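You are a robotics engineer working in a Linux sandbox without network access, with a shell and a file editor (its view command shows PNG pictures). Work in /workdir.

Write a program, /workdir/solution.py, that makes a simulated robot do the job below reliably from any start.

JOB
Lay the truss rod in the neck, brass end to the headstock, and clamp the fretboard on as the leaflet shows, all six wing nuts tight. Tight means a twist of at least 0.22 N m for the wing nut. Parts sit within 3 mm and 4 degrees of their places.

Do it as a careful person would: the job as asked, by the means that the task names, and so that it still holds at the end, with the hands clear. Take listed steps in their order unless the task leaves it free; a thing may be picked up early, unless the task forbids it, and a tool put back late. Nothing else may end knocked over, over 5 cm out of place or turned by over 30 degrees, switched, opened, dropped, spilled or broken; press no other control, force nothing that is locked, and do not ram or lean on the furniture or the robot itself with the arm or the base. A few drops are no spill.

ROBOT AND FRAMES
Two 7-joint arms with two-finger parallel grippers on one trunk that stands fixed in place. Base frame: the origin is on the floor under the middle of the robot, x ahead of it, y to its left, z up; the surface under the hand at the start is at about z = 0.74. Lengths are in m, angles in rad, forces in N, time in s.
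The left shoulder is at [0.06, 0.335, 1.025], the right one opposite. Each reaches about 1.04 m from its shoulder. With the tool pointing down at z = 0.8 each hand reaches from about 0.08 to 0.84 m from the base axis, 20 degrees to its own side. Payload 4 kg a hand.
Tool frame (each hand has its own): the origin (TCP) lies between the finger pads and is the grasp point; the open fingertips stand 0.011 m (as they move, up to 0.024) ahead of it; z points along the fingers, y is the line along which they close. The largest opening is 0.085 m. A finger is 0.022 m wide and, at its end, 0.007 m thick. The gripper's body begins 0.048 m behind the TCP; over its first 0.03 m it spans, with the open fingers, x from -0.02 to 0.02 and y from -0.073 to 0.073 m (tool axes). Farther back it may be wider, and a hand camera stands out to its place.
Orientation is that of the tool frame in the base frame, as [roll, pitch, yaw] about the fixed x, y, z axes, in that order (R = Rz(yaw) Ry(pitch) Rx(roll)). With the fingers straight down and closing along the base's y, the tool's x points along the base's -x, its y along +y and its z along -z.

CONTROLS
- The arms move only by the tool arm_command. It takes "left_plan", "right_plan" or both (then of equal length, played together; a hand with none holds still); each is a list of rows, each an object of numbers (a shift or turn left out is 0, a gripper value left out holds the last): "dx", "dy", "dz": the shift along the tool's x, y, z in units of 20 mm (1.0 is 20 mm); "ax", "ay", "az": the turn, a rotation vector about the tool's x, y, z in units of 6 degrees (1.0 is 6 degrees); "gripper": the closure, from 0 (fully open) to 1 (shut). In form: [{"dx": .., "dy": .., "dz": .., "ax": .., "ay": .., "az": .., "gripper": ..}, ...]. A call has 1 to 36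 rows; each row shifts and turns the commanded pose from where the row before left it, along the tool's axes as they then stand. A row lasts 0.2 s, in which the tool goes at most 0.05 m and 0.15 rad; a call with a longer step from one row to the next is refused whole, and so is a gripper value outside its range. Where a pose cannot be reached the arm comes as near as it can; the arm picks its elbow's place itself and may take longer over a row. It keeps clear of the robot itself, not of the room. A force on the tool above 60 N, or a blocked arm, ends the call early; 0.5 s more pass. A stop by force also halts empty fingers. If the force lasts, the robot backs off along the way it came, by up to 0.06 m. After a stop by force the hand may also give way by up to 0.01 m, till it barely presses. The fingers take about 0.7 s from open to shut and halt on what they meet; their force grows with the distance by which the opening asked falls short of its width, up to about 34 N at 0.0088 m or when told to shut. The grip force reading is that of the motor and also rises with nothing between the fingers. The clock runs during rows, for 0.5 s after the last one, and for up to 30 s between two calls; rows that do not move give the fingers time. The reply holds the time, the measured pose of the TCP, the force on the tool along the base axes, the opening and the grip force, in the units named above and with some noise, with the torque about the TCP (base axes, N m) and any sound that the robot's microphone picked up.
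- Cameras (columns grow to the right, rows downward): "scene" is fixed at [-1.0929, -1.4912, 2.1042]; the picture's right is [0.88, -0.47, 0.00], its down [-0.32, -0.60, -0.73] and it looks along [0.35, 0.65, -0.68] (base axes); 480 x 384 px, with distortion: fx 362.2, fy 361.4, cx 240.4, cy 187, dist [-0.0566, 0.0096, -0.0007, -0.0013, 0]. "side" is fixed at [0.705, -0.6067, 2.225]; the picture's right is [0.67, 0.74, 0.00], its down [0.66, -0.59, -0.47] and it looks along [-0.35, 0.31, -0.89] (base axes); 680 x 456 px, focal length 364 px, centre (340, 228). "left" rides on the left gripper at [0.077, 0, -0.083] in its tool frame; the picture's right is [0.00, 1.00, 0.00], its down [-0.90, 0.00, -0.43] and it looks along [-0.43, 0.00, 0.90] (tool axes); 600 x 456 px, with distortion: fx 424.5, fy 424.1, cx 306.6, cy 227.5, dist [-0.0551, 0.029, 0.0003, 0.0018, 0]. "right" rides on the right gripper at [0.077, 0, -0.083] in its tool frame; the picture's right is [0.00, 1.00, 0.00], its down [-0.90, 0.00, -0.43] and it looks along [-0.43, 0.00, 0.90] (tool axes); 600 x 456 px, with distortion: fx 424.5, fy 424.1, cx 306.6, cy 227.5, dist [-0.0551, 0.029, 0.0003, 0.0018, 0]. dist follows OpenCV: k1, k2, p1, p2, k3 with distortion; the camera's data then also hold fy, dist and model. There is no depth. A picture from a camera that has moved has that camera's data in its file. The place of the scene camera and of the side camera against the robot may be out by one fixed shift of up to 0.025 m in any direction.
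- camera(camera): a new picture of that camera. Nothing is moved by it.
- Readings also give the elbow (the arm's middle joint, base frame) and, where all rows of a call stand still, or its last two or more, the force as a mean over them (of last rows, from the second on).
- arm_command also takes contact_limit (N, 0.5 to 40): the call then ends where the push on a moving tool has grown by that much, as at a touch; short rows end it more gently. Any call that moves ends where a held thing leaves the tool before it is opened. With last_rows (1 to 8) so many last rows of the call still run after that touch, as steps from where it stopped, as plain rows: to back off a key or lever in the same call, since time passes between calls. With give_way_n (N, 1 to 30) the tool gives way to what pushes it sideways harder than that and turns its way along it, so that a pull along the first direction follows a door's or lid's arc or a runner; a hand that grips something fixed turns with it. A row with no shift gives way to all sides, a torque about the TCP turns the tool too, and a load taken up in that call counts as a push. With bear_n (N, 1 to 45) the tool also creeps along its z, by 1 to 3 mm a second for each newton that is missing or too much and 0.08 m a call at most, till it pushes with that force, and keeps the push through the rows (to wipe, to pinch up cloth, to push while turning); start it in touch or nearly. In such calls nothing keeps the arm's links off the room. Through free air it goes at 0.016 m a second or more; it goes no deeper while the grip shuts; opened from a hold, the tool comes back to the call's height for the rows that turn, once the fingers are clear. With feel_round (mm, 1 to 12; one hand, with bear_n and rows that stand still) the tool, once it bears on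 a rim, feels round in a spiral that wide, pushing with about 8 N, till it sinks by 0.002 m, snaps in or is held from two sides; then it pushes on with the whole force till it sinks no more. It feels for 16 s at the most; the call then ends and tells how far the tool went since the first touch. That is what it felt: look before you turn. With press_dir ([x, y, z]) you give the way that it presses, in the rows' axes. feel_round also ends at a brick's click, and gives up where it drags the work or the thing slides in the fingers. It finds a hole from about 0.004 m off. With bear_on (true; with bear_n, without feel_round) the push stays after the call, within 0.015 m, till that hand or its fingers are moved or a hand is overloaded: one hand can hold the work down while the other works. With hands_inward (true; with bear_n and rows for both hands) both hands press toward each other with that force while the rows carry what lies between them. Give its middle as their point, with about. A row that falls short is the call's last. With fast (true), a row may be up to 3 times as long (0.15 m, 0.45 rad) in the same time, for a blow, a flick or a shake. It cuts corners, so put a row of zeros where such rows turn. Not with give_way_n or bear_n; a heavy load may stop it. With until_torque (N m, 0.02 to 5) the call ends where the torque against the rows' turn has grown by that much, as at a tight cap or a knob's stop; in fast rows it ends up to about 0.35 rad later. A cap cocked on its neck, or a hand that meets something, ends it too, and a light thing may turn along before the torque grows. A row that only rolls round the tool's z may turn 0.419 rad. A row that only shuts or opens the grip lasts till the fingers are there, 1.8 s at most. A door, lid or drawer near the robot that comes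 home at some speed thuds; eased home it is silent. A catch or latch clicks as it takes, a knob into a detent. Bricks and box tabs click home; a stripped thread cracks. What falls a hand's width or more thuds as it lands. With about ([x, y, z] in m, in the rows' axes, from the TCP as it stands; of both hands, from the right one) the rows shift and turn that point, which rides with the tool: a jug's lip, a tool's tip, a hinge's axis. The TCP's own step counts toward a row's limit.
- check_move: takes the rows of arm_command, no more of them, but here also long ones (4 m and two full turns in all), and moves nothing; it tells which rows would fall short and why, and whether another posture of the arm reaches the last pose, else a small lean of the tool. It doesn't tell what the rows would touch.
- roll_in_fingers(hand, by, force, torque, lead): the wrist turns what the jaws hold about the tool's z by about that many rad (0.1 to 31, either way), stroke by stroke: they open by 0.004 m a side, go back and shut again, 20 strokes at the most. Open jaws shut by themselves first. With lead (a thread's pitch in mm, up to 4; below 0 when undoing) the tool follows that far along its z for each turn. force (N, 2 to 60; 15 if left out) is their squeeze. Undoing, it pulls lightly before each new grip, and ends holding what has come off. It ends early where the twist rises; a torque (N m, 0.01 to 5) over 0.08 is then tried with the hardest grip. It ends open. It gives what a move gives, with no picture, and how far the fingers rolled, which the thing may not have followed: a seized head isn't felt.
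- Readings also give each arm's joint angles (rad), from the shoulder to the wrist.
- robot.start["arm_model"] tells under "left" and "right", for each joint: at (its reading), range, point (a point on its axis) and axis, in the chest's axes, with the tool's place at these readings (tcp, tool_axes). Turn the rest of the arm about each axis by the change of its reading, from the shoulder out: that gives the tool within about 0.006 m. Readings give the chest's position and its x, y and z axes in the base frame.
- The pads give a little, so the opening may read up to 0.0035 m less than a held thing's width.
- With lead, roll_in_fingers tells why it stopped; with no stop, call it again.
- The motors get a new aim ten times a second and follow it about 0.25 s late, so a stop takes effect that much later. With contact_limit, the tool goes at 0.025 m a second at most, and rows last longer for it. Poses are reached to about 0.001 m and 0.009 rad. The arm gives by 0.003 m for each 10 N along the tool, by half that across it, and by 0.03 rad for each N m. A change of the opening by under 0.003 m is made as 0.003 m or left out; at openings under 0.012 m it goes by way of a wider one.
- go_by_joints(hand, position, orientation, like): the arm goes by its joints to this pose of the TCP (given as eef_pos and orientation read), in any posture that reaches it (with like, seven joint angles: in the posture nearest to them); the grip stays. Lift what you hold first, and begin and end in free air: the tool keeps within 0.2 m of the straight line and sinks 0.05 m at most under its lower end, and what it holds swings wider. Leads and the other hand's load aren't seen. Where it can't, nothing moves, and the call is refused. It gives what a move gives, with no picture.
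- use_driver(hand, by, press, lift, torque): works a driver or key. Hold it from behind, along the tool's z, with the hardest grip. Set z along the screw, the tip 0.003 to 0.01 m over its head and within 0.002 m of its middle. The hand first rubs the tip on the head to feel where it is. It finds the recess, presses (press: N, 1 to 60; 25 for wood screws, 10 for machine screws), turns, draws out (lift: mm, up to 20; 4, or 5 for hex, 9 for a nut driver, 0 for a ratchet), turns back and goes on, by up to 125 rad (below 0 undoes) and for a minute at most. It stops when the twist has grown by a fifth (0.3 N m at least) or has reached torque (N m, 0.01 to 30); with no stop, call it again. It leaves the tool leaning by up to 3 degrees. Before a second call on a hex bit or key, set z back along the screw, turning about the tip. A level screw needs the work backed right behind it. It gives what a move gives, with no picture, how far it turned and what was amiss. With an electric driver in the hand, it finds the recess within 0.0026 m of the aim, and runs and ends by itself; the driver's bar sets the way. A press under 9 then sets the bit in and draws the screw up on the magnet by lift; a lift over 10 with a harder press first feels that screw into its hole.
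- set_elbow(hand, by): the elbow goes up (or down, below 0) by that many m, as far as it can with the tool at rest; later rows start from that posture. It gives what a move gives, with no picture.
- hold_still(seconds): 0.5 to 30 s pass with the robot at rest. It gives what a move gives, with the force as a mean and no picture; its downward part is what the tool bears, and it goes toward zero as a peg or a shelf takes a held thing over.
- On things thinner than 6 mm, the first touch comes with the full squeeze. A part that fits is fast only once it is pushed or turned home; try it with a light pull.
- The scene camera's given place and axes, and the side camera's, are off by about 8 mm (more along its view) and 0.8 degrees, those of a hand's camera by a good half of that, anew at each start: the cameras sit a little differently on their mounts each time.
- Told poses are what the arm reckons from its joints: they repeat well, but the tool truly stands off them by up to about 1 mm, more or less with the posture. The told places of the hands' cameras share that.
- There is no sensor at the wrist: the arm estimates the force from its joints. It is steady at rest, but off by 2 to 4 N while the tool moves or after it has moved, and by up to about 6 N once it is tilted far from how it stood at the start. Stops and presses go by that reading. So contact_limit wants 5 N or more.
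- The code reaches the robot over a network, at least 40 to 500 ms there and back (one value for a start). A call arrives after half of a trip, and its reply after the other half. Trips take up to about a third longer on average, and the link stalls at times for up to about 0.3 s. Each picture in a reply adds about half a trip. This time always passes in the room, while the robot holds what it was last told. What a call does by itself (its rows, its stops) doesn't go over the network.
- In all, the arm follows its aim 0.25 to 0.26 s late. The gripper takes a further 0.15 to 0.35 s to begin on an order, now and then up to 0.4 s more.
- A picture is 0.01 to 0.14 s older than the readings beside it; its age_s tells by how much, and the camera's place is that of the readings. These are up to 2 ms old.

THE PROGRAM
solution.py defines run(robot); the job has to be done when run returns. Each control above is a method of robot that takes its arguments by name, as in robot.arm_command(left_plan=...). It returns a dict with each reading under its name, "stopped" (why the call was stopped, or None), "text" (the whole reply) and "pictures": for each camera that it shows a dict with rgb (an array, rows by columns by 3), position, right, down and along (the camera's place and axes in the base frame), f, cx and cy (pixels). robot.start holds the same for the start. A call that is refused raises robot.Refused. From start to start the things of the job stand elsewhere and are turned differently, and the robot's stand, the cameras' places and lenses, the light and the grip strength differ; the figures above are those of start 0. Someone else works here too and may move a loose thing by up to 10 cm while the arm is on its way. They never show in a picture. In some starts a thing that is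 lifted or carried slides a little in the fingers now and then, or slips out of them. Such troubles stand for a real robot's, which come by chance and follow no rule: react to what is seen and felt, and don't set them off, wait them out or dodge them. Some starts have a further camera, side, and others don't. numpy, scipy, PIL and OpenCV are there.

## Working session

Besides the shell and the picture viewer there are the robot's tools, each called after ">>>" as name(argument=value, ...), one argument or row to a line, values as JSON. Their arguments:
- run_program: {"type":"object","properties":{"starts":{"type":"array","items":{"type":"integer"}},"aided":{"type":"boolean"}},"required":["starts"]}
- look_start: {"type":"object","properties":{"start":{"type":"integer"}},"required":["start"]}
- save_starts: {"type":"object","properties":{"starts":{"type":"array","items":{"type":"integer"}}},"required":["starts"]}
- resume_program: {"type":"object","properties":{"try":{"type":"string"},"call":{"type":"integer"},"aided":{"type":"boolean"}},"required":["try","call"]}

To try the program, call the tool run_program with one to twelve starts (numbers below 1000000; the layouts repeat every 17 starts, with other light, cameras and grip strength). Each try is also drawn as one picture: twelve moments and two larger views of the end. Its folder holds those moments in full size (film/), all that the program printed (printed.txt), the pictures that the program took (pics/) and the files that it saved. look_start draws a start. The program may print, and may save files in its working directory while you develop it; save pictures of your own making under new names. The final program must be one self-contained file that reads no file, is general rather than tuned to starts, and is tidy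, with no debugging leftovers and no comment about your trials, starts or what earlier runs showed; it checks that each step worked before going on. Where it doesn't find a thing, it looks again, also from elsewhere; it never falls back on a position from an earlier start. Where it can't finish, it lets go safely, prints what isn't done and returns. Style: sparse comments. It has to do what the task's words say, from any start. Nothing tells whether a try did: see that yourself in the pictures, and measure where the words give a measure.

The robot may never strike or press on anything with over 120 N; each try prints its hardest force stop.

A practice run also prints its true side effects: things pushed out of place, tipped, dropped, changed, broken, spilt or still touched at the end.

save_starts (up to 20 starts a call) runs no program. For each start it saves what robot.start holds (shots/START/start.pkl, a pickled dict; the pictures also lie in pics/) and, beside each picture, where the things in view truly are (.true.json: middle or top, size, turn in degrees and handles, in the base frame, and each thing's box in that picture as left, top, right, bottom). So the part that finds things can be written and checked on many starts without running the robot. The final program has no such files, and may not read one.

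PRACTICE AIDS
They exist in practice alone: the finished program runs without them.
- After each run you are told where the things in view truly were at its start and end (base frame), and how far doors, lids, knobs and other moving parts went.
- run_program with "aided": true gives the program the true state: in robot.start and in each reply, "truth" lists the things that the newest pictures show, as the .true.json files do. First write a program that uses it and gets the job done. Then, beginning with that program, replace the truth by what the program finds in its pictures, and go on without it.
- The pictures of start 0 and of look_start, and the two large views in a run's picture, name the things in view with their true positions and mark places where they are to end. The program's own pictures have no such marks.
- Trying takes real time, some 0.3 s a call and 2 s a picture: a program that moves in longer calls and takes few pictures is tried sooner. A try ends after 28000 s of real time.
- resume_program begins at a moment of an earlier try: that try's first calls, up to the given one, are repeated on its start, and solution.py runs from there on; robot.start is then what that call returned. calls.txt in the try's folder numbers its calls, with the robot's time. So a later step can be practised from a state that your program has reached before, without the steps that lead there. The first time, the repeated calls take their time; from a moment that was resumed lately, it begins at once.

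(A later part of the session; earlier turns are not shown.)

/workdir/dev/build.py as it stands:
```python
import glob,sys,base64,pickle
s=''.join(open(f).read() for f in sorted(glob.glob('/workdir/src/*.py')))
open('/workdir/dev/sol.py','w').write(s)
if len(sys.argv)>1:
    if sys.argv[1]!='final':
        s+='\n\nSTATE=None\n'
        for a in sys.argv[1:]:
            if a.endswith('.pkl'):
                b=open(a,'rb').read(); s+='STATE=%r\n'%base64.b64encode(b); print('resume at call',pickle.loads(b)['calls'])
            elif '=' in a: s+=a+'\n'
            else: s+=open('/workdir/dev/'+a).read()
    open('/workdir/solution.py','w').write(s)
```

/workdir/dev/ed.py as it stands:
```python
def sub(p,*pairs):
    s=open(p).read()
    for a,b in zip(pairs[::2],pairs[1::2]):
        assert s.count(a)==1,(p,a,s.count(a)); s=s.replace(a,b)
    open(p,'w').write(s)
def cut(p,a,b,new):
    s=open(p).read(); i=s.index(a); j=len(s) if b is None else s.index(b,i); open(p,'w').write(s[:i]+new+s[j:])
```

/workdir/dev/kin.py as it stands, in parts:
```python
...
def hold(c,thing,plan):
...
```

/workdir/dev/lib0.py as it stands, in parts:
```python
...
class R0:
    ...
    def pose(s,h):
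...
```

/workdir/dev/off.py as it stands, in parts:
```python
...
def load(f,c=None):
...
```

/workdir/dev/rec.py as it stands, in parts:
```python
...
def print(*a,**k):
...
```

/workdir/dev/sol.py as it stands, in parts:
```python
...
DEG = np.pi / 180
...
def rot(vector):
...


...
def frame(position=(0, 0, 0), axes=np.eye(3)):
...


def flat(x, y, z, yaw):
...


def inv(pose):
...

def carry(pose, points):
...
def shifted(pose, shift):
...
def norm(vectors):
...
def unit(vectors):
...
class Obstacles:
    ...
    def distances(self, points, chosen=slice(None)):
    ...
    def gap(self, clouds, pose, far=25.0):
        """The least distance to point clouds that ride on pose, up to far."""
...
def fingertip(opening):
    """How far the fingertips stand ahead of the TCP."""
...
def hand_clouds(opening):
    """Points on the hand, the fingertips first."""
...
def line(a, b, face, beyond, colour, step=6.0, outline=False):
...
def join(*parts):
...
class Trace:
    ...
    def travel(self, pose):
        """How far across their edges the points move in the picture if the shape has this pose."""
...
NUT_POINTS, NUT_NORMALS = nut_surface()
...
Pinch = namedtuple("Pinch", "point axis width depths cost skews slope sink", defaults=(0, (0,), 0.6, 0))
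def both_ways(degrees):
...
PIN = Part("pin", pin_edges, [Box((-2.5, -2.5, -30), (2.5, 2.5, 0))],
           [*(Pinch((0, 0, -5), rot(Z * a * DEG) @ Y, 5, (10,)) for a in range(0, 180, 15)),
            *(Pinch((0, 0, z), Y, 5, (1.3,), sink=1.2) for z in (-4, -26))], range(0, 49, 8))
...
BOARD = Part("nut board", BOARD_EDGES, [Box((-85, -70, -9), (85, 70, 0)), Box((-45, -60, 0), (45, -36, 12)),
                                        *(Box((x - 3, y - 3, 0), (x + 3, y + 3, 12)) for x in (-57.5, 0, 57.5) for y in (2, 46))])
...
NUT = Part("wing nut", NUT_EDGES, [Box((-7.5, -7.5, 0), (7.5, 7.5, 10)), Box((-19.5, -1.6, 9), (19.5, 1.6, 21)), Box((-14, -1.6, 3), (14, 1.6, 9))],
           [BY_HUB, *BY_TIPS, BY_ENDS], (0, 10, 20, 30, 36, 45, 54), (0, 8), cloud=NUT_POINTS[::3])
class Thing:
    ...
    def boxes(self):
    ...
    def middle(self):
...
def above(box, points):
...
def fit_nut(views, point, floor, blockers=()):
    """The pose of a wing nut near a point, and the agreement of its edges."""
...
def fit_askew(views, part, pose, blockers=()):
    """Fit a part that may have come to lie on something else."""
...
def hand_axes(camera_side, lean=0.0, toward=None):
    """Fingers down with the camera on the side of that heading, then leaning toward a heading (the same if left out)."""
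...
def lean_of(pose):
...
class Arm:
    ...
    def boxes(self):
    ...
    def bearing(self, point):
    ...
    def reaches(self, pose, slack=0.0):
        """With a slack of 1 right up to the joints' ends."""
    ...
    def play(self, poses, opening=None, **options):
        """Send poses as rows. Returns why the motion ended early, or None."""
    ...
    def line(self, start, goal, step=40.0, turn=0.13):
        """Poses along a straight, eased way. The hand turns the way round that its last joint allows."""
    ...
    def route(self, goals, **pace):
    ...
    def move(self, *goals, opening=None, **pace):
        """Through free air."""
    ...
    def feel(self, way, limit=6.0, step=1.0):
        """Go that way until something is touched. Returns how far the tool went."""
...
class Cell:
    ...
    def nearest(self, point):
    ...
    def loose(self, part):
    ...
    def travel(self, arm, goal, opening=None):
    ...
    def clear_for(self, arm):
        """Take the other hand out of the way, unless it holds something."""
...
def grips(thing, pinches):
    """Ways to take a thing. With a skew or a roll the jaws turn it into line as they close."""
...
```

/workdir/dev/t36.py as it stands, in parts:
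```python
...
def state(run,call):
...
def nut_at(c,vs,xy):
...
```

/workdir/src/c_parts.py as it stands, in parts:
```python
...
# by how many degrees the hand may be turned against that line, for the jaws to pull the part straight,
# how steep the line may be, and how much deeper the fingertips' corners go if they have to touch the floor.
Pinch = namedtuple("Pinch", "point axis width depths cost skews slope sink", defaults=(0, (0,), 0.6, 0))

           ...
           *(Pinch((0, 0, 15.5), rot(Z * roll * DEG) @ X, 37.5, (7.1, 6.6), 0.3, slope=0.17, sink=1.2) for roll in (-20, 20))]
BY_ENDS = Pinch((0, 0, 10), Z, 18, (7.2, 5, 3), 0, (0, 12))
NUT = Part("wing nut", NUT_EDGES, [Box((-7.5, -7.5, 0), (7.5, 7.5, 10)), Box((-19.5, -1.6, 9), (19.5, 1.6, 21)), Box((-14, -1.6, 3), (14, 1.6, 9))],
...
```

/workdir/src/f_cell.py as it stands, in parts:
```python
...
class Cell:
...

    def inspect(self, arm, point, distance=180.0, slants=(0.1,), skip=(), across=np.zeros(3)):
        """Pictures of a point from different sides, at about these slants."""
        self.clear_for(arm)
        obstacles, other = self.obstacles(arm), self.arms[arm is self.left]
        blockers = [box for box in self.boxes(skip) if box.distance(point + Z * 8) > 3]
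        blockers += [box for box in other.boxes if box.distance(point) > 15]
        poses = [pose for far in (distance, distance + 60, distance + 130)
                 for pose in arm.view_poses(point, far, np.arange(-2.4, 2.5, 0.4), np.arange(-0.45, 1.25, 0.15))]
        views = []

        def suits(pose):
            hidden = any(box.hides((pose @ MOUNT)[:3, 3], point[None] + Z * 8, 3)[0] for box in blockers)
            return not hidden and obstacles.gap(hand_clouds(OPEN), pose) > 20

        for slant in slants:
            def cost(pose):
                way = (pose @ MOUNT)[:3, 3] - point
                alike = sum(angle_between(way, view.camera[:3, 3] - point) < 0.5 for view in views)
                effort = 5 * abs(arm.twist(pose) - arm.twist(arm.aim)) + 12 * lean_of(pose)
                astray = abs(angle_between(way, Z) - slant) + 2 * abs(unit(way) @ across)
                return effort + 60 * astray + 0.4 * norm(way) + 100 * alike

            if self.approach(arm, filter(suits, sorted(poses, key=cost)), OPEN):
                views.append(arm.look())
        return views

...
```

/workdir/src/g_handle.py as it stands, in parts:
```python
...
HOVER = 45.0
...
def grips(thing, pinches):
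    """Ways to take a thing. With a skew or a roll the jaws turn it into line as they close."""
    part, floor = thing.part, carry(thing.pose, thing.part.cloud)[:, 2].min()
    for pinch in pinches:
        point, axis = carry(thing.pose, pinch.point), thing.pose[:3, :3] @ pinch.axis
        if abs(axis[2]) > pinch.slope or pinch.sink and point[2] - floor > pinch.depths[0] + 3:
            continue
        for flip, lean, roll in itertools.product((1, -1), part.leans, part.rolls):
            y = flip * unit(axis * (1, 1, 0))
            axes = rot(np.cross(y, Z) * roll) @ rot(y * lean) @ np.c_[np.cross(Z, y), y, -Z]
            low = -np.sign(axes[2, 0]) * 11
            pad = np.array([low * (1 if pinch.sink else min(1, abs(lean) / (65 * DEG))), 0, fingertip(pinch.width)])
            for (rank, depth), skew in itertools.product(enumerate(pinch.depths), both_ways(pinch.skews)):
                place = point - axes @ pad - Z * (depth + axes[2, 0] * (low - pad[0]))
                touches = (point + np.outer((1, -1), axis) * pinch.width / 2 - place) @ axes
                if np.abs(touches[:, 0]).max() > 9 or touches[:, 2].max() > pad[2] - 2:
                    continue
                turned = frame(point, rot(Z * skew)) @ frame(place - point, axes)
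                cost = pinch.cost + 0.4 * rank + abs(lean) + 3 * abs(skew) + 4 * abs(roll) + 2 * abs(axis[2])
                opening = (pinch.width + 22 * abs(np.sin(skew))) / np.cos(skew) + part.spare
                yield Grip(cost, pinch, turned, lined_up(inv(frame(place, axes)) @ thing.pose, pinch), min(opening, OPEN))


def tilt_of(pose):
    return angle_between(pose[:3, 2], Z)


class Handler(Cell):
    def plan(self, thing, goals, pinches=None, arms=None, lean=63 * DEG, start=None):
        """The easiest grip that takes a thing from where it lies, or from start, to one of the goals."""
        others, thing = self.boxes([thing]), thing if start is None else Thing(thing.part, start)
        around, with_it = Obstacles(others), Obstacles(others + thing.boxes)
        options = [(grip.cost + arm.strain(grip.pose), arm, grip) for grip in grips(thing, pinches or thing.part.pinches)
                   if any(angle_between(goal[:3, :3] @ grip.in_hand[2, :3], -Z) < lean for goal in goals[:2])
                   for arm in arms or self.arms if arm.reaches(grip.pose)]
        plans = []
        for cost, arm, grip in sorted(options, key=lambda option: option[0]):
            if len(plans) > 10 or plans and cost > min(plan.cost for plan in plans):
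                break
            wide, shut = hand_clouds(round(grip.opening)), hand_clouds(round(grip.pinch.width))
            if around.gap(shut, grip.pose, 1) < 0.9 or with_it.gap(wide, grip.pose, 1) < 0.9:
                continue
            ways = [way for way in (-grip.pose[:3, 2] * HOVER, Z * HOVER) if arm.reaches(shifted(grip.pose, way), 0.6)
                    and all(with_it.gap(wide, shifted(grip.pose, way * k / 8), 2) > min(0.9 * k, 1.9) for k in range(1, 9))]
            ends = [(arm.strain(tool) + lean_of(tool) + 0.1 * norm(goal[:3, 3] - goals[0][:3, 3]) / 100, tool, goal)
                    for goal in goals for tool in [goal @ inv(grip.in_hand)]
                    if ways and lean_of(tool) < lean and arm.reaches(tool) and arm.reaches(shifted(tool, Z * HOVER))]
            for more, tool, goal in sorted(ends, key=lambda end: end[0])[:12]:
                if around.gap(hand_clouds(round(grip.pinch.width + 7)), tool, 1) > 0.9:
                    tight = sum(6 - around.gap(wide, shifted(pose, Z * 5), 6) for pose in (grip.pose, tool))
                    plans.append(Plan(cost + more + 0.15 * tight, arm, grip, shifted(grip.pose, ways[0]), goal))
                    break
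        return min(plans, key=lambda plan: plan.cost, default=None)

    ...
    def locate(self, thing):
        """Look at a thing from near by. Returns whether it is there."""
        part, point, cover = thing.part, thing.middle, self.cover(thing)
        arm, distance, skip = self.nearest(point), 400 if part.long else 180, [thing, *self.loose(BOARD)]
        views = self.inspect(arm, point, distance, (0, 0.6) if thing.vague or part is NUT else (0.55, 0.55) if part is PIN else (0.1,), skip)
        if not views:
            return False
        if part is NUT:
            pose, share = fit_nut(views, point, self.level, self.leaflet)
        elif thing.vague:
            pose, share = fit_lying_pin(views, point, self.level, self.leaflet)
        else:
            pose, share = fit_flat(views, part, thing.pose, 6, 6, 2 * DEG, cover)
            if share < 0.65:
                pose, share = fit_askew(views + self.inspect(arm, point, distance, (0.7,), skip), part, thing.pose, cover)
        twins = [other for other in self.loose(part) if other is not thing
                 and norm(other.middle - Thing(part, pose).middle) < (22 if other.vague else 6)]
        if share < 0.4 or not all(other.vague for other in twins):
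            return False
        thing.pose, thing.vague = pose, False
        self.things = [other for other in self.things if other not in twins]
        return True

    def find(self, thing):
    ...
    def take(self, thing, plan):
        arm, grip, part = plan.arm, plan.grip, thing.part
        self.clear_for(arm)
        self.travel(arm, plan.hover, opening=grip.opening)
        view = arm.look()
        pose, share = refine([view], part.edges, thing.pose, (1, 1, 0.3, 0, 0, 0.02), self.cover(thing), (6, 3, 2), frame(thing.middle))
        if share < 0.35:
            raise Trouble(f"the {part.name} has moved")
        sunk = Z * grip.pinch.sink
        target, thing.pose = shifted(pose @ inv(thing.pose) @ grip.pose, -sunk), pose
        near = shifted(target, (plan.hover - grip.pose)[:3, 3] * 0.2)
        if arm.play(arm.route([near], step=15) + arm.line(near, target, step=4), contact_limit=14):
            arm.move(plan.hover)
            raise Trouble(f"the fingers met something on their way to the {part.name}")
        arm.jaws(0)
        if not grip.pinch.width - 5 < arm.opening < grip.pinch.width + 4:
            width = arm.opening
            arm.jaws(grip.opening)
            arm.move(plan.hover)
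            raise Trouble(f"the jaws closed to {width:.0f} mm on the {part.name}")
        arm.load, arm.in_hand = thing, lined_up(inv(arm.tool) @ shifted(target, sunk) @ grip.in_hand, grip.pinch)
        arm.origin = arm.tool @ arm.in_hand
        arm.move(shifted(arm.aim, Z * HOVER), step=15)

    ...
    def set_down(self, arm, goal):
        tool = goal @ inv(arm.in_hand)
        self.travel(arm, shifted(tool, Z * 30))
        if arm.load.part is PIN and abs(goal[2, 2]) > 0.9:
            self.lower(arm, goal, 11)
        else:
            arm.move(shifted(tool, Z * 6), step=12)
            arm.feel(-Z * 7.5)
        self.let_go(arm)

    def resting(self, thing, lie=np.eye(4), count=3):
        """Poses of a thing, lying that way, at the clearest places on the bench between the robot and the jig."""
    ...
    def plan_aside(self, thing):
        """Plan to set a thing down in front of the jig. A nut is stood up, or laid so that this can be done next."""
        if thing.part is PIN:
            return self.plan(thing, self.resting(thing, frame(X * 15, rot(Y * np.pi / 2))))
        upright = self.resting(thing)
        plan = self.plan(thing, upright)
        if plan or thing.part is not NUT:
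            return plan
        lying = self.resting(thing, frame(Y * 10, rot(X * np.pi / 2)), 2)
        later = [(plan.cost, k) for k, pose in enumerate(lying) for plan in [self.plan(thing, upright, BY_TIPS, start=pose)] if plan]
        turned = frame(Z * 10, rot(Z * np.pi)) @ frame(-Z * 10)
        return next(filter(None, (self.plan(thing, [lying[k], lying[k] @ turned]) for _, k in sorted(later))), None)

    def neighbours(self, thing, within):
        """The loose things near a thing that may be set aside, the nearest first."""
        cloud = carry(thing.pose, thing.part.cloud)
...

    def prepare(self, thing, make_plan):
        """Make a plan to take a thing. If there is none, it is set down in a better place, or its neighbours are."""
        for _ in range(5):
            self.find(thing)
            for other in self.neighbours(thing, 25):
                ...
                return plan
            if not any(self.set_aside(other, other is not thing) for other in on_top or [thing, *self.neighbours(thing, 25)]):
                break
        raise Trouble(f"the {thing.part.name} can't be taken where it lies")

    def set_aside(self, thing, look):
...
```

```bash
cd /workdir && cat dev/kin.py; python3 dev/build.py; time python3 dev/t36.py; ls shots; python3 - <<'E'
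import json,glob,numpy as np
f=glob.glob('/workdir/shots/1/*.true.json')+glob.glob('/workdir/shots/1/pics/*.true.json'); print(f)
d=json.load(open(f[0])); 
print(str(d)[:1500])
E
```

```text
# purely kinematic stand-in for planning tests
from t20 import *
def set_pose(c,arm,tool,opening=None):
    told=inv(arm.base)@tool; arm.told_aim=told
    c.readings[arm.name+'_eef_pos']=told[:3,3]/1000; c.readings[arm.name+'_orientation']=Rotation.from_matrix(told[:3,:3]).as_euler('xyz')
    j=list(c.readings[arm.name+'_joint angles']); j[6]=arm.twist(tool); j[0]=0; c.readings[arm.name+'_joint angles']=j
    if opening is not None: c.readings[arm.name+'_width']=opening/1000
    if arm.load: arm.load.pose=tool@arm.in_hand
def kin(ck):
    c=unpack(ck)
    for a in c.arms: set_pose(c,a,a.aim,85)
    def play(self,poses,opening=None,**o):
        op=None if opening is None else np.ravel(opening)[-1]
        set_pose(self.cell,self,poses[-1],op)
    Arm.play=play; Arm.can_follow=lambda s,p:True
    def look(self):
        v=View.__new__(View); v.arm=self; v.told=self.told; v.opening=self.opening; return v
    Arm.look=look
    return c
def hold(c,thing,plan):
    a=plan.arm; a.load,a.in_hand=thing,plan.grip.in_hand; set_pose(c,a,plan.grip.pose,plan.grip.pinch.width)
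042_start18 [ 921. -142.  748.] share 0.76 yaw -77 tilt 90 roll 4 leaflet 795.0 {'18 reach': 636, '39 reach': 116, '39 hit leaflet1': 4, '39 hit bench0,leaflet1,leaflet2,leaflet3,leaflet4': 2, '39 hit bench0,leaflet1,leaflet3,leaflet4': 1, '39 hit bench0,leaflet1': 1}
042_start20 [ 826. -186.  747.] share 0.81 yaw -115 tilt 120 roll -0 leaflet 785.0 {'39 reach': 97, '18 reach': 42, '39 hit bench0,leaflet1': 8, '39 hit bench0,leaflet1,leaflet2': 8, '39 hit bench0,bench3,leaflet1': 3, '18 hit bench0': 3, '18 hit bench0,leaflet3': 3}
042_start20 [ 516. -389.  757.] share 0.73 yaw 114 tilt 90 roll 19 leaflet 785.0 {'18 hit board0': 323, '18 reach': 268, '38 reach': 134, '38 ok': 32, '38 hit board0': 26, '18 hit bench3,board0,board3': 24, '18 hit bench3,board0': 17, '38 hit bench3,board0': 8, '18 hit board0,board3': 4}
042_start25 [808. -66. 748.] share 0.85 yaw 155 tilt 120 roll 1 leaflet 789.0 {'39 reach': 100, '18 reach': 48, '39 hit bench0': 6, '39 hit bench0,bench3': 2}
042_start26 [ 573. -481.  757.] share 0.85 yaw -62 tilt 90 roll -18 leaflet 786.0 {'18 reach': 342, '18 hit board0': 258, '38 reach': 102, '38 hit board0': 63, '38 hit bench3,board0': 11, '18 hit bench3,board0,board3,jig3,nut3': 7, '18 hit bench3,board0,fretboard3,jig3,nut3': 5, '18 hit bench3,board0': 4, '18 hit bench3,board0,jig3,nut3': 4, '18 hit board0,jig3,nut3': 4}
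042_start26 [ 488. -369.  748.] share 0.81 yaw -170 tilt 120 roll -1 leaflet 786.0 {'39 reach': 40, '18 reach': 34, '39 hit bench0,jig0,nut0': 26, '18 hit bench0,board0,jig0,nut0': 12, '39 hit bench0,caul1,fretboard1,jig0,nut0': 4, '39 hit bar4,bench0,caul1,fretboard1,jig0,jig1,jig4,nut0,nut4': 4, '39 hit bench0,fretboard1,jig0,jig1,nut0': 3, '39 hit bench0,bench3,board3,jig0,nut0': 2, '39 hit bench0,caul1,fretboard1,jig0,jig1,nut0': 2, '39 hit bench0,caul1,fretboard1,jig0,jig1,nut0,nut4': 2}
042_start28 [ 886. -151.  749.] share 0.68 yaw -139 tilt 90 roll -3 leaflet 792.0 {'18 reach': 574, '39 reach': 120, '18 hit bench3,leaflet0,leaflet1': 5, '18 hit leaflet0,leaflet1': 5, '18 hit bench0,leaflet0,leaflet1,leaflet2,leaflet3': 5, '18 hit bench0,bench3,leaflet0': 4, '18 hit bench0,leaflet0,leaflet1,leaflet2': 4, '18 hit bench0,leaflet0,leaflet1': 4, '18 hit bench0,leaflet0,leaflet1,leaflet2,leaflet3,leaflet4': 4, '18 hit leaflet0,leaflet1,leaflet2,leaflet3': 4}
042_start18 [754. -60. 748.] share 0.79 yaw 70 tilt 119 roll -0 leaflet 795.0 {'39 reach': 85, '18 reach': 48, '39 hit bench0': 14, '39 hit bar4,bench0,jig4': 6, '39 hit bench0,leaflet3': 4, '39 hit bar4,bench0,bench3,jig3,jig4': 3, '39 hit bar3,bench0,jig3': 2, '39 hit bar3,bench0': 2}
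0
1
10
11
12
13
14
15
16
2
3
4
5
6
7
8
9
['/workdir/shots/1/pics/000_side.true.json', '/workdir/shots/1/pics/000_scene.true.json', '/workdir/shots/1/pics/000_right.true.json', '/workdir/shots/1/pics/000_left.true.json']
{'time_s': 0.0, 'things': [{'name': 'blue truss rod', 'centre': [0.75, 0.329, 0.745], 'size': [0.425, 0.006, 0.009], 'yaw': -89.0, 'tilt': 0, 'foot_top_z': [0.74, 0.749], 'box': [531, 182, 569, 246]}, {'name': 'slotted rosewood fretboard', 'centre': [0.679, 0.37, 0.76], 'size': [0.47, 0.057, 0.006], 'yaw': -89.0, 'tilt': 0, 'foot_top_z': [0.757, 0.763], 'box': [512, 162, 564, 234]}, {'name': 'long maple caul', 'centre': [0.682, -0.139, 0.752], 'size': [0.44, 0.05, 0.024], 'yaw': -91.0, 'tilt': 0, 'foot_top_z': [0.74, 0.764], 'box': [452, 236, 520, 326]}, {'name': 'brass locating pin', 'centre': [0.58, -0.224, 0.766], 'size': [0.005, 0.005, 0.03], 'yaw': -86.0, 'tilt': 0, 'foot_top_z': [0.751, 0.781]}, {'name': 'brass locating pin', 'centre': [0.584, -0.28, 0.766], 'size': [0.005, 0.005, 0.03], 'yaw': -86.0, 'tilt': 0, 'foot_top_z': [0.751, 0.781]}, {'name': 'red clamp bar', 'centre': [0.757, 0.01, 0.746], 'size': [0.025, 0.124, 0.012], 'yaw': 0.0, 'tilt': 0, 'foot_top_z': [0.74, 0.752], 'box': [513, 250, 532, 276]}, {'name': 'red clamp bar', 'centre': [0.773, -0.173, 0.746], 'size': [0.025, 0.124, 0.012], 'yaw': 179.0, 'tilt': 0, 'foot_top_z': [0.74, 0.752], 'box': [494, 285, 516, 314]}, {'name': 'red clamp bar', 'centre': [0.781, -0.378, 0.746], 'size': [0.025, 0.124, 0.012], 'yaw': 164.0, 'tilt': 0, 'foot_top_z': [0.74, 0.752], 'box': [467, 330, 497, 357]}, {'name': 'wing nut', 'centre': [0.587, -0.412, 0.748], 'size': [0.039, 0.017, 0.021], 'yaw': -131.0, 'tilt': 90, 'foot
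real	0m31.868s
user	0m34.819s
sys	0m0.606s
```

```bash
cd /workdir && python3 - <<'E'
import json,glob,numpy as np
for s in range(17):
    T={}
    for f in glob.glob('/workdir/shots/%d/pics/*.true.json'%s):
        for t in json.load(open(f))['things']:
            T[(t['name'],tuple(t['centre']))]=t
    nuts=[t for t in T.values() if t['name']=='wing nut']
    o=[t for t in T.values() if 'board' in t['name'] and 'fret' not in t['name'] or 'leaflet' in t['name']]
    print(s,' '.join('(%.0f,%.0f,%.0f t%d)'%(*(np.array(t['centre'])*1000),t['tilt']) for t in nuts),'|',' '.join('%s(%.0f,%.0f,%.0f y%d)'%(t['name'][:7],*(np.array(t['centre'])*1000),t['yaw']) for t in o))
E
cat dev/t20.py
```

```text
0 (433,-5,748 t90) (694,-403,748 t90) (761,-270,748 t90) (545,-194,757 t90) (774,-331,748 t90) | wing nu(557,-261,750 y-88)
1 (587,-412,748 t90) (387,-269,748 t90) (380,-386,748 t90) (516,-240,757 t90) (747,-63,750 t80) (919,-142,748 t90) | wing nu(534,-256,750 y-86)
2 (502,-462,748 t90) (753,-461,748 t90) (743,-194,748 t90) (666,-502,748 t90) | wing nu(552,-320,750 y-90)
3 (389,-119,748 t90) (501,-237,757 t90) (514,-364,757 t90) (787,-190,748 t90) | wing nu(520,-308,750 y-82)
4 (598,-445,748 t90) (532,-235,757 t90) (398,-244,748 t90) (464,-416,748 t90) (738,-120,748 t90) (759,-193,748 t90) | wing nu(552,-270,750 y-90)
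5 (396,-246,748 t90) (387,-72,748 t90) (337,-133,748 t90) (764,-220,748 t90) (569,-417,748 t90) (750,-298,748 t90) | wing nu(544,-254,750 y-89)
6 (388,-80,748 t90) (776,-285,748 t90) (568,-398,748 t90) (498,-395,748 t90) (355,-154,748 t90) (345,-220,748 t90) | wing nu(549,-266,750 y-88)
7 (309,-333,748 t90) (399,-83,748 t90) (674,-524,748 t90) (783,-369,748 t90) (791,-303,748 t90) (910,-290,748 t90) | wing nu(552,-370,750 y-90)
8 (809,-71,748 t90) (308,-3,748 t90) (358,126,748 t90) (470,-250,748 t90) (600,-300,748 t90) (750,-221,748 t90) | wing nu(545,-156,750 y-88)
9 (722,-615,748 t90) (487,-375,750 t146) (571,-481,757 t90) (557,-596,748 t90) (851,-572,748 t90) (445,-602,748 t90) | wing nu(552,-470,750 y-90)
10 (409,-48,748 t90) (327,-165,748 t90) (363,-305,748 t90) (797,-289,748 t90) (738,-237,748 t90) (734,-329,748 t90) | wing nu(535,-367,750 y-87)
11 (906,-160,748 t90) (486,-253,757 t90) (377,-428,748 t90) (656,-434,748 t90) (908,-348,748 t90) (592,-202,757 t90) | wing nu(534,-280,750 y-85)
12 (422,-346,748 t90) (902,-468,748 t90) (554,-567,748 t90) (344,-82,748 t90) (757,-354,748 t90) | wing nu(547,-402,750 y-88)
13 (386,-140,748 t90) (323,-333,748 t90) (527,-597,748 t90) (426,-353,748 t90) (615,-538,748 t90) | wing nu(552,-420,750 y-90)
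14 (489,-405,748 t90) (587,-180,750 t81) (570,-372,748 t126) (757,-352,748 t90) (351,-322,748 t90) (431,-150,748 t90) | wing nu(539,-276,750 y-85)
15 (438,-323,748 t90) (781,-241,748 t90) (397,-433,748 t90) (584,-296,757 t90) (531,-292,757 t90) | wing nu(552,-370,750 y-90)
16 (570,-458,748 t90) (404,-128,748 t90) (805,-193,748 t90) (788,-334,748 t90) (846,-325,748 t90) | wing nu(552,-320,750 y-90)
from off import *
import base64
def unpack(f):
    import sol
    src=open('/workdir/dev/rec.py').read()
    ns=dict(sol.__dict__); ns['STATE']=base64.b64encode(open(f,'rb').read())
    a=src.index('def _parts'); b=src.index('def truth')
    exec('import pickle,base64\nCALLS=[0]\n'+src[a:b],ns)
    return ns['restore'](sol.Job,FakeRobot())
if __name__=='__main__':
    c=unpack('runs/011_start5/ck_setup.pkl')
    rod=c.loose(ROD)[0]; print(rod.pose); print(c.leaflet[0].pose, c.jig)
    for t in c.things: print(t.part.name,t.pose[:3,3],heading(t.pose)/DEG)
    around=Obstacles(c.boxes([rod])); goal=c.on_neck(9.6,0,0)
    for g in list(grips(rod,ROD.pinches))[:42]:
        if c.left.reaches(g.pose):
            print(g.pose[:3,3],g.pose[:3,2],g.pose[:3,0],[round(around.gap([cl],g.pose),1) for cl in hand_clouds(18)],around.gap(hand_clouds(13),goal@inv(g.in_hand)))
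```

```bash
cd /workdir && cp -r src data/src_042 && python3 - <<'E'
import sys; sys.path.insert(0,'dev')
from ed import *
sub('src/g_handle.py',
'''def tilt_of(pose):''',
'''def rough_pinches(nut):
    """Wherever level jaws would close on a nut from two opposite sides, however it lies."""
    cloud = carry(nut.pose, NUT_POINTS)
    floor, pinches = cloud[:, 2].min(), []
    cloud = cloud[cloud[:, 2] > floor + 3]
    for yaw in range(0, 180, 12):
        axis = rot(Z * yaw * DEG) @ X
        along = cloud @ axis
        pairs = itertools.product(cloud[along < along.min() + 0.7], cloud[along > along.max() - 0.7])
        a, b = min(pairs, key=lambda pair: norm(np.cross(pair[1] - pair[0], axis)) - 0.05 * (pair[0] + pair[1])[2])
        askew, point = norm(np.cross(b - a, axis)), np.r_[(a + b)[:2] / 2, min(a[2], b[2])]
        depths = {min(depth, point[2] - floor - 1.3) for depth in (7, 4.5, 2.5)}
        if askew < 14:
            pinches.append(Pinch(carry(inv(nut.pose), point), axis @ nut.pose[:3, :3], np.ptp(along),
                                 sorted(depths, reverse=True), 0.3 + askew / 15))
    return pinches


def tilt_of(pose):''',
'''        return next(filter(None, (self.plan(thing, [lying[k], lying[k] @ turned]) for _, k in sorted(later))), None)
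''',
'''        choices = [[lying[k], lying[k] @ turned] for _, k in sorted(later)[:4]] + [self.resting(thing, frame(axes=thing.pose[:3, :3]))]
        pinches = NUT.pinches + rough_pinches(thing)
        return next(filter(None, (self.plan(thing, goals, pinches) for goals in choices)), None)
''')
E
python3 dev/build.py
cat > dev/t37.py <<'E'
from t36 import *
def show(c,t,p):
    if p is None: return 'NONE'
    g=p.grip; tg=p.goal@inv(g.in_hand)
    return '%s w%.0f%s d%s lean %.0f -> tilt %.0f lean %.0f at %s cost %.1f'%(p.arm.name,g.pinch.width,'' if any(g.pinch is q for q in NUT.pinches) else ' rough',np.round(g.pinch.depths,1),lean_of(g.pose)/DEG,tilt_of(p.goal)/DEG,lean_of(tg)/DEG,p.goal[:2,3].round(),p.cost)
CASES=(('042_start18',1113,(921,-142)),('042_start20',1094,(825,-185)),('042_start20',1070,(517,-390)),('042_start25',987,(807,-65)),('042_start26',955,(572,-482)),('042_start26',919,(488,-369)),('042_start28',998,(885,-150)),('042_start18',401,(754,-60)))
def one(k):
    run,call,xy=CASES[k]
    c,vs=state(run,call); t,sh=nut_at(c,vs,xy); out=[run+' %s tilt %.0f'%(t.middle.round(),tilt_of(t.pose)/DEG)]
    for _ in range(4):
        t0=time.time(); p=c.plan_aside(t); out.append('   %.1fs '%(time.time()-t0)+show(c,t,p))
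        if p is None or tilt_of(p.goal)<.1: break
        t.pose=p.goal
    return '\n'.join(out)
if __name__=='__main__':
    from multiprocessing import Pool
    for o in Pool(8).map(one,range(8)): print(o)
E
nproc; OMP_NUM_THREADS=1 python3 dev/t37.py
```

```text
2
042_start18 [ 921. -142.  748.] tilt 90
   21.9s right w38 rough d[6.4 4.5 2.5] lean 36 -> tilt 90 lean 36 at [397.  75.] cost 2.8
   0.6s left w39 d[7.2 5.  3. ] lean 30 -> tilt 0 lean 60 at [397. -75.] cost 2.5
042_start20 [ 826. -186.  747.] tilt 120
   19.8s NONE
042_start20 [ 516. -389.  757.] tilt 90
   20.0s right w21 rough d[7.  4.5 2.5] lean 20 -> tilt 90 lean 1 at [397.  85.] cost 2.2
   0.4s right w39 d[7.2 5.  3. ] lean 54 -> tilt 0 lean 36 at [397.   0.] cost 2.3
042_start25 [808. -66. 748.] tilt 120
   19.9s NONE
042_start26 [ 573. -481.  757.] tilt 90
   23.8s right w34 rough d[2.5 2.5] lean 0 -> tilt 90 lean 0 at [398.   0.] cost 1.5
   0.5s right w38 d[7.1 6.6] lean 54 -> tilt 0 lean 36 at [398.   0.] cost 2.9
042_start26 [ 488. -369.  748.] tilt 120
   21.2s NONE
042_start28 [ 886. -151.  749.] tilt 90
   20.3s right w21 rough d[7.  4.5 2.5] lean 54 -> tilt 90 lean 54 at [397.   0.] cost 4.0
   0.3s left w39 d[7.2 5.  3. ] lean 36 -> tilt 0 lean 54 at [397. -75.] cost 2.5
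042_start18 [754. -60. 748.] tilt 119
   18.8s NONE
```

```bash
cd /workdir && cat > dev/t38.py <<'E'
from t37 import *
run,call,xy=CASES[3]
c,vs=state(run,call); t,sh=nut_at(c,vs,xy)
print(c.level, carry(t.pose,NUT_POINTS)[:,2].min(), carry(t.pose,NUT.cloud)[:,2].min())
for p in rough_pinches(t):
    gs=list(grips(t,[p]))
    around=Obstacles(c.boxes([t])); w=Obstacles(c.boxes())
    print(p.point.round(1),p.axis.round(2),round(p.width,1),np.round(p.depths,1),'h',round(carry(t.pose,p.point)[2]-c.level,1),len(gs),sum(c.right.reaches(g.pose) for g in gs),[ (round(around.gap(hand_clouds(round(p.width)),g.pose,3),1),round(w.gap(hand_clouds(round(g.opening)),g.pose,3),1)) for g in gs if c.right.reaches(g.pose)][:6])
E
python3 dev/t38.py
```

```text
739.9641686926391 740.4766922164323 740.4766922164323
[ 0.1 -0.5 15.4] [-0.91  0.22  0.36] 37.3 [2.3] h 4.1 2 0 []
[-1.  -1.1 14.5] [-0.8   0.31  0.52] 34.2 [2.3] h 4.1 2 0 []
[-6.8 -3.6 10. ] [-0.66  0.38  0.65] 30.6 [2.3] h 4.1 2 0 []
[-7.  -3.5 10.2] [-0.48  0.44  0.76] 28.8 [2.3] h 4.1 2 0 []
[-7.  -3.5 10. ] [-0.29  0.48  0.83] 26.1 [2.3] h 4.1 2 0 []
[-8.4 -3.5  9.9] [-0.09  0.5   0.86] 22.4 [2.3] h 4.1 2 0 []
[ 7.6 -3.8 10.9] [0.12 0.49 0.86] 24.1 [1.8] h 3.6 0 0 []
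[ 6.  -3.8 10.9] [0.33 0.47 0.82] 26.9 [1.8] h 3.6 0 0 []
[ 6.  -3.8 10.9] [0.51 0.42 0.75] 28.9 [1.8] h 3.6 0 0 []
[ 5.2 -3.6 11.2] [0.68 0.36 0.64] 30.8 [1.8] h 3.6 0 0 []
[ 0.9 -1.4 14.6] [0.82 0.28 0.5 ] 34.8 [1.9] h 3.7 0 0 []
[ 0.  -0.9 15.4] [0.92 0.19 0.34] 37.7 [1.9] h 3.7 0 0 []
[-0.3  0.4 14.8] [0.98 0.09 0.17] 39.0 [3.4 2.5] h 5.2 4 0 []
[-0.3 -1.3 14.1] [ 1.   -0.02 -0.01] 38.7 [2.2] h 4.0 2 0 []
[-0.3 -0.8 15.3] [ 0.97 -0.12 -0.19] 38.8 [2.] h 3.9 2 0 []
```

```bash
cd /workdir && python3 - <<'E'
import sys; sys.path.insert(0,'dev')
from ed import *
sub('src/g_handle.py',
'''            low = -np.sign(axes[2, 0]) * 11
            pad = np.array([low * (1 if pinch.sink else min(1, abs(lean) / (65 * DEG))), 0, fingertip(pinch.width)])
            for (rank, depth), skew in itertools.product(enumerate(pinch.depths), both_ways(pinch.skews)):
                place = point - axes @ pad - Z * (depth + axes[2, 0] * (low - pad[0]))
''',
'''            for (rank, depth), skew in itertools.product(enumerate(pinch.depths), both_ways(pinch.skews)):
                # The more the fingers lean and the less deep they go, the nearer to their lower corner they hold.
                spare = max(depth - 2.2 / np.cos(lean), 0) / max(abs(axes[2, 0]), 1e-6)
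                inset = 0 if pinch.sink else min(11 * (1 - abs(lean) / (65 * DEG)), spare)
                pad = np.array([np.copysign(11 - inset, -axes[2, 0]), 0, fingertip(pinch.width)])
                place = point - axes @ pad - Z * (depth - abs(axes[2, 0]) * inset)
''',
'''cloud[along < along.min() + 0.7], cloud[along > along.max() - 0.7])''','''cloud[along < along.min() + 1], cloud[along > along.max() - 1])''',
'''norm(np.cross(pair[1] - pair[0], axis)) - 0.05 * (pair[0] + pair[1])[2])''','''norm(np.cross(pair[1] - pair[0], axis)) - 2 * min(pair[0][2], pair[1][2], floor + 8))''')
E
python3 dev/build.py; python3 dev/t38.py; sed -i 's/Pool(8)/Pool(2)/' dev/t37.py;  OMP_NUM_THREADS=1 python3 dev/t37.py
```

```text
739.9641686926391 740.4766922164323 740.4766922164323
[ 0.1 -0.5 15.4] [-0.91  0.22  0.36] 37.3 [2.3] h 4.1 2 0 []
[-1.6 -1.3 14. ] [-0.8   0.31  0.52] 34.2 [2.3] h 4.1 2 0 []
[-6.8 -3.6 10. ] [-0.66  0.38  0.65] 30.6 [2.3] h 4.1 2 0 []
[-6.8 -3.6 10. ] [-0.48  0.44  0.76] 28.8 [2.3] h 4.1 2 0 []
[-7.  -3.6  9.9] [-0.29  0.48  0.83] 26.1 [2.3] h 4.1 2 0 []
[-8.4 -3.5  9.9] [-0.09  0.5   0.86] 22.4 [2.3] h 4.1 2 0 []
[ 9.2 -3.8 10.9] [0.12 0.49 0.86] 24.1 [1.8] h 3.6 0 0 []
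[ 6.6 -3.8 10.9] [0.33 0.47 0.82] 26.9 [1.8] h 3.6 0 0 []
[ 5.1 -3.7 11. ] [0.51 0.42 0.75] 28.9 [1.8] h 3.6 0 0 []
[ 6.  -3.2 10.2] [0.68 0.36 0.64] 30.8 [2.6 2.5] h 4.4 8 0 []
[ 0.6 -0.8 14.3] [0.82 0.28 0.5 ] 34.8 [2.6 2.5] h 4.4 8 0 []
[ 0.3  0.1 14.3] [0.92 0.19 0.34] 37.7 [3.4 2.5] h 5.2 28 10 [(np.float64(-26.3), np.float64(-26.3)), (np.float64(-5.7), np.float64(-5.7)), (np.float64(1.8), 3), (np.float64(1.8), 3), (np.float64(1.8), 3), (np.float64(-2.3), np.float64(-2.3))]
[ 0.3  0.3 13.4] [0.98 0.09 0.17] 39.0 [4.  2.5] h 5.9 28 10 [(np.float64(-26.4), np.float64(-26.4)), (np.float64(-5.8), np.float64(-5.8)), (np.float64(1.8), 3), (np.float64(1.8), 3), (np.float64(1.8), 3), (np.float64(-3.2), np.float64(-3.2))]
[-0.   0.6 12.4] [ 1.   -0.02 -0.01] 38.7 [4.8 4.5 2.5] h 6.6 58 16 [(np.float64(-26.4), np.float64(-26.4)), (np.float64(-26.1), np.float64(-26.1)), (np.float64(-5.8), np.float64(-5.8)), (np.float64(-5.5), np.float64(-5.5)), (np.float64(1.8), 3), (np.float64(2.1), 3)]
[ 0.4 -0.3 15.8] [ 0.97 -0.12 -0.19] 38.8 [2.3] h 4.1 2 0 []
042_start18 [ 921. -142.  748.] tilt 90
   10.2s right w38 rough d[7.  4.5 2.5] lean 36 -> tilt 90 lean 37 at [397.  85.] cost 3.3
   0.8s right w39 d[7.2 5.  3. ] lean 54 -> tilt 0 lean 36 at [397.   0.] cost 2.3
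042_start20 [ 826. -186.  747.] tilt 120
   10.4s NONE
042_start20 [ 516. -389.  757.] tilt 90
   11.5s right w21 rough d[7.  4.5 2.5] lean 20 -> tilt 90 lean 1 at [397.  85.] cost 2.1
   0.7s right w39 d[7.2 5.  3. ] lean 54 -> tilt 0 lean 36 at [397.   0.] cost 2.3
042_start25 [808. -66. 748.] tilt 120
   9.6s right w39 rough d[4.8 4.5 2.5] lean 30 -> tilt 90 lean 60 at [391.  84.] cost 3.2
   0.5s right w39 d[7.2 5.  3. ] lean 54 -> tilt 0 lean 36 at [396.   0.] cost 2.3
042_start26 [ 573. -481.  757.] tilt 90
   13.9s right w37 rough d[2.9 2.5] lean 0 -> tilt 90 lean 0 at [398.   0.] cost 1.6
   0.4s left w38 d[7.1 6.6] lean 54 -> tilt 0 lean 36 at [398.   0.] cost 2.9
042_start26 [ 488. -369.  748.] tilt 120
   11.2s NONE
042_start28 [ 886. -151.  749.] tilt 90
   10.7s right w21 rough d[7.  4.5 2.5] lean 54 -> tilt 90 lean 54 at [397.   0.] cost 4.0
   0.2s left w39 d[7.2 5.  3. ] lean 36 -> tilt 0 lean 54 at [397. -75.] cost 2.5
042_start18 [754. -60. 748.] tilt 119
   8.6s left w39 rough d[3.9 2.5] lean 20 -> tilt 90 lean 49 at [397.  85.] cost 2.6
   0.7s right w39 d[7.2 5.  3. ] lean 54 -> tilt 0 lean 36 at [397.   0.] cost 2.3
```

```bash
cd /workdir && python3 - <<'E'
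import sys; sys.path.insert(0,'dev')
from ed import *
sub('src/g_handle.py',
'''    def neighbours(self, thing, within):''',
'''    def plan_push(self, thing):
        """Poses that push a thing to a clearer and nearer place with shut fingers, or None."""
        others, middle, hand = self.boxes([thing]), thing.middle, hand_clouds(0)
        around, walls, with_it = Obstacles(others), Obstacles(others[1:]), Obstacles(others + thing.boxes)
        arm, cloud = self.nearest(middle), carry(thing.pose, thing.part.cloud)
        ways = [rot(Z * yaw * DEG) @ X * far for yaw in range(0, 360, 15) for far in (20, 45)]
        ways = [way for way in ways if all(around.gap([cloud], frame(way * k / 4 + Z * 2)) > 0.5 for k in range(1, 5))]
        ways.sort(key=lambda way: max((middle + way)[0] - 740, 0) / 2 - min(walls.distances(middle + way[None]).min(), 70))
        for way, lean, twist, rise in itertools.product(ways, (0, 20, 35, 50), range(-120, 121, 30), (2, 7)):
            axes = hand_axes(arm.bearing(middle) + twist * DEG, lean * DEG, arm.bearing(middle))
            tips = hand[0] @ axes.T
            tips = tips[tips[:, 2] < tips[:, 2].min() + 10]
            behind = np.max((middle - cloud) @ unit(way)) + np.max((tips - tips.mean(0)) @ unit(way))
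            place = np.r_[(middle - tips.mean(0))[:2], cloud[:, 2].min() + rise - tips[:, 2].min()]
            start, end = frame(place - unit(way) * (behind + 4), axes), frame(place - unit(way) * (behind - 5) + way, axes)
            if not all(arm.reaches(shifted(pose, Z * z)) for pose in (start, end) for z in (0, HOVER)):
                continue
            if all(with_it.gap(hand, shifted(start, Z * HOVER * k / 6), 2) > 1.2 for k in range(7)) \\
                    and all(around.gap(hand, pose, 2) > 1.2 for pose in arm.line(start, end, step=8) + [shifted(end, Z * 20)]):
                return start, end
        return None

    def push_clear(self, thing):
        """Returns whether there was a way to push a small thing out of a tight spot."""
        arm, poses = self.nearest(thing.middle), thing.part in (NUT, PIN) and self.plan_push(thing)
        if poses:
            start, end = poses
            self.clear_for(arm)
            self.travel(arm, shifted(start, Z * HOVER), opening=0)
            if not arm.play(arm.route([start], step=5), contact_limit=8):
                arm.play(arm.route([end], step=4), contact_limit=8)
            arm.move(shifted(arm.aim, unit((start - end)[:3, 3]) * 3), shifted(arm.aim, Z * HOVER), step=15)
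            thing.pose, thing.vague = shifted(thing.pose, (end - start)[:3, 3] * 0.7), True
        return bool(poses)

    def neighbours(self, thing, within):''')
E
python3 dev/build.py
cat > dev/t39.py <<'E'
# synthetic coverage of the nut planner
from t37 import *
CK=sorted(glob.glob('runs/042_start*/ck_08.pkl'))
def lay(c,rng,xy,yaw=None,kind=None):
    kind=rng.choice(5,p=[.3,.17,.17,.3,.06]) if kind is None else kind
    roll,tilt=[(0,90),(-19,90),(19,90),(0,120),(0,0)][kind]
    axes=Rotation.from_euler('zxz',[roll,tilt,rng.uniform(0,360)],degrees=True).as_matrix()
    pose=frame(np.r_[xy,0],axes)@frame(-Z*9); 
    for floor in (c.level,c.level+9):
        pose=shifted(pose,Z*(floor+rng.uniform(-.2,.5)-carry(pose,NUT_POINTS)[:,2].min()))
        g=Obstacles(c.boxes()).gap([NUT_POINTS],shifted(pose,Z*1))
        if g>0.3 and (floor==c.level or all(above(c.loose(BOARD)[0].boxes[0],carry(pose,NUT_POINTS)))): return pose
def one(k):
    rng=np.random.default_rng(k); c=kin(CK[k%len(CK)])
    for t in c.loose(NUT):
        if t.vague: t.pose=flat(*t.middle[:2],t.middle[2]-2,rng.uniform(0,6))@frame(Y*9,rot(X*np.pi/2)); t.vague=False
    src=c.loose(NUT)[rng.integers(len(c.loose(NUT)))]; c.things.remove(src)
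    while True:
        xy=src.middle[:2]+rng.normal(size=2)*45
        if not 280<xy[0]<930: continue
        p=lay(c,rng,xy)
        if p is not None: break
    t=Thing(NUT,p); c.things.append(t); out=[]; head='%d %s %s tilt %.0f'%(k,CK[k%len(CK)][9:16],t.middle.round(),tilt_of(t.pose)/DEG)
    for _ in range(7):
        p=c.plan_aside(t)
        if p:
            out.append('U' if tilt_of(p.goal)<.1 else 'r' if not any(p.grip.pinch is q for q in NUT.pinches) else 'l'); t.pose=p.goal
            if out[-1]=='U': break
            continue
        ps=c.plan_push(t)
        if not ps: out.append('X'); break
        out.append('p'); c.things.remove(t); way=(ps[1]-ps[0])[:3,3]
        for _ in range(30):
            q=lay(c,rng,t.middle[:2]+(way-unit(way)*9)[:2]+rng.normal(size=2)*4,kind=3 if tilt_of(t.pose)>1.9 else None)
            if q is not None: t.pose=q; break
        c.things.append(t)
    return head,''.join(out)
if __name__=='__main__':
    from multiprocessing import Pool
    C=Counter()
    for h,o in Pool(2).imap_unordered(one,range(int(sys.argv[1]),int(sys.argv[2]))):
        C[o]+=1
        if o[-1]!='U' or len(o)>3: print(h,o,flush=True)
    print(C)
E
time OMP_NUM_THREADS=1 timeout 570 python3 dev/t39.py 0 150
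```

```text
60 start18 [ 900. -106.  748.] tilt 90 X
Counter({'U': 56, 'rU': 51, 'lU': 39, 'rrU': 2, 'pU': 1, 'X': 1})
real	8m25.884s
user	16m32.209s
sys	0m0.388s
```

```bash
cd /workdir && python3 - <<'E'
import sys; sys.path.insert(0,'dev')
from ed import *
sub('src/g_handle.py',
'''        for way, lean, twist, rise in itertools.product(ways, (0, 20, 35, 50), range(-120, 121, 30), (2, 7)):
            axes = hand_axes(arm.bearing(middle) + twist * DEG, lean * DEG, arm.bearing(middle))
''',
'''        leans = [(0, 0), *itertools.product((20, 35, 50), (0, -30, 30))]
        for way, (lean, aside), twist, rise in itertools.product(ways, leans, range(-120, 121, 30), (2, 7)):
            axes = hand_axes(arm.bearing(middle) + twist * DEG, lean * DEG, arm.bearing(middle) + aside * DEG)
''',
'''        for _ in range(5):
            self.find(thing)''','''        for _ in range(7):
            self.find(thing)''',
'''            if not any(self.set_aside(other, other is not thing) for other in on_top or [thing, *self.neighbours(thing, 25)]):
                break''',
'''            in_the_way = on_top or [thing, *self.neighbours(thing, 25)]
            if not any(self.set_aside(other, other is not thing) for other in in_the_way) and not self.push_clear(thing):
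                break''',
'''        if not grip.pinch.width - 5 < arm.opening < grip.pinch.width + 4:''',
'''        if not grip.pinch.width - grip.pinch.play < arm.opening < grip.pinch.width + 4:''',
'''                                 sorted(depths, reverse=True), 0.3 + askew / 15))''',
'''                                 sorted(depths, reverse=True), 0.3 + askew / 15, play=np.ptp(along) - 8))''',
'''            arm.move(shifted(tool, Z * 6), step=12)
            arm.feel(-Z * 7.5)''',
'''            arm.move(shifted(tool, Z * 12), step=12)
            arm.feel(-Z * 14)''',
'''            if around.gap(shut, grip.pose, 1) < 0.9 or with_it.gap(wide, grip.pose, 1) < 0.9:
                continue
''',
'''            if around.gap(shut, grip.pose, 1) < 0.9 or with_it.gap(wide, grip.pose, 1) < 0.9:
                continue
            # Fingers that touch the floor must not catch on an edge of it.
            if grip.pinch.sink and any(around.gap([wide[0][s * wide[0][:, 1] > grip.opening / 2 + 6]], grip.pose) > 4 for s in (-1, 1)):
                continue
''',
'''            pose, share = fit_nut(views, point, self.level, self.leaflet)
''',
'''            pose, share = fit_nut(views, point, self.level, self.leaflet)
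            if 0 < share < 0.65:
                views = self.inspect(arm, Thing(part, pose).middle, distance, (0.5,), skip, seen=views)
                pose, share = fit_nut(views, Thing(part, pose).middle, self.level, self.leaflet)
''',
'''fit_askew(views + self.inspect(arm, point, distance, (0.7,), skip), part''','''fit_askew(self.inspect(arm, point, distance, (0.7,), skip, seen=views), part''')
sub('src/f_cell.py','''across=np.zeros(3)):
        """Pictures of a point from different sides, at about these slants."""''','''across=np.zeros(3), seen=()):
        """Pictures of a point from different sides, at about these slants, added to those already seen."""''',
'''        views = []

        def suits(pose):''','''        views = list(seen)

        def suits(pose):''')
sub('src/c_parts.py','''# how steep the line may be, and how much deeper the fingertips' corners go if they have to touch the floor.
Pinch = namedtuple("Pinch", "point axis width depths cost skews slope sink", defaults=(0, (0,), 0.6, 0))''',
'''# how steep the line may be, how much deeper the fingertips' corners go if they have to touch the floor,
# and by how much less than the width the jaws may stand open on it.
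Pinch = namedtuple("Pinch", "point axis width depths cost skews slope sink play", defaults=(0, (0,), 0.6, 0, 5))''',
'''BY_ENDS = Pinch((0, 0, 10), Z, 18, (7.2, 5, 3), 0, (0, 12))''','''BY_ENDS = Pinch((0, 0, 10), Z, 18, (7.2, 5, 3), 0, (0, 12), play=10.5)''')
E
python3 dev/build.py; OMP_NUM_THREADS=1 python3 dev/t37.py; OMP_NUM_THREADS=1 python3 dev/t39.py 60 61; for s in 18 20 25 26 28; do grep -h "## step" runs/042_start$s*/log.txt | tail -1; done
```

```text
042_start18 [ 921. -142.  748.] tilt 90
   9.2s right w38 rough d[7.  4.5 2.5] lean 36 -> tilt 90 lean 37 at [397.  85.] cost 3.3
   0.8s right w39 d[7.2 5.  3. ] lean 54 -> tilt 0 lean 36 at [397.   0.] cost 2.3
042_start20 [ 826. -186.  747.] tilt 120
   9.6s NONE
042_start20 [ 516. -389.  757.] tilt 90
   10.4s right w21 rough d[7.  4.5 2.5] lean 20 -> tilt 90 lean 1 at [397.  85.] cost 2.1
   0.7s right w39 d[7.2 5.  3. ] lean 54 -> tilt 0 lean 36 at [397.   0.] cost 2.3
042_start25 [808. -66. 748.] tilt 120
   9.1s right w39 rough d[4.8 4.5 2.5] lean 30 -> tilt 90 lean 60 at [391.  84.] cost 3.2
   0.4s right w39 d[7.2 5.  3. ] lean 54 -> tilt 0 lean 36 at [396.   0.] cost 2.3
042_start26 [ 573. -481.  757.] tilt 90
   13.0s right w37 rough d[2.9 2.5] lean 0 -> tilt 90 lean 0 at [398.   0.] cost 1.6
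   0.4s left w38 d[7.1 6.6] lean 54 -> tilt 0 lean 36 at [398.   0.] cost 2.9
042_start26 [ 488. -369.  748.] tilt 120
   10.4s NONE
042_start28 [ 886. -151.  749.] tilt 90
   11.1s right w21 rough d[7.  4.5 2.5] lean 54 -> tilt 90 lean 54 at [397.   0.] cost 4.0
   0.2s left w39 d[7.2 5.  3. ] lean 36 -> tilt 0 lean 54 at [397. -75.] cost 2.5
042_start18 [754. -60. 748.] tilt 119
   8.9s left w39 rough d[3.9 2.5] lean 20 -> tilt 90 lean 49 at [397.  85.] cost 2.6
   0.7s right w39 d[7.2 5.  3. ] lean 54 -> tilt 0 lean 36 at [397.   0.] cost 2.3
Counter({'ppU': 1})
## step 18 start_nut call 889 t=2017
## step 16 start_nut call 875 t=1658
## step 18 start_nut call 763 t=1722
## step 16 start_nut call 719 t=1401
## step 18 start_nut call 744 t=1625
```

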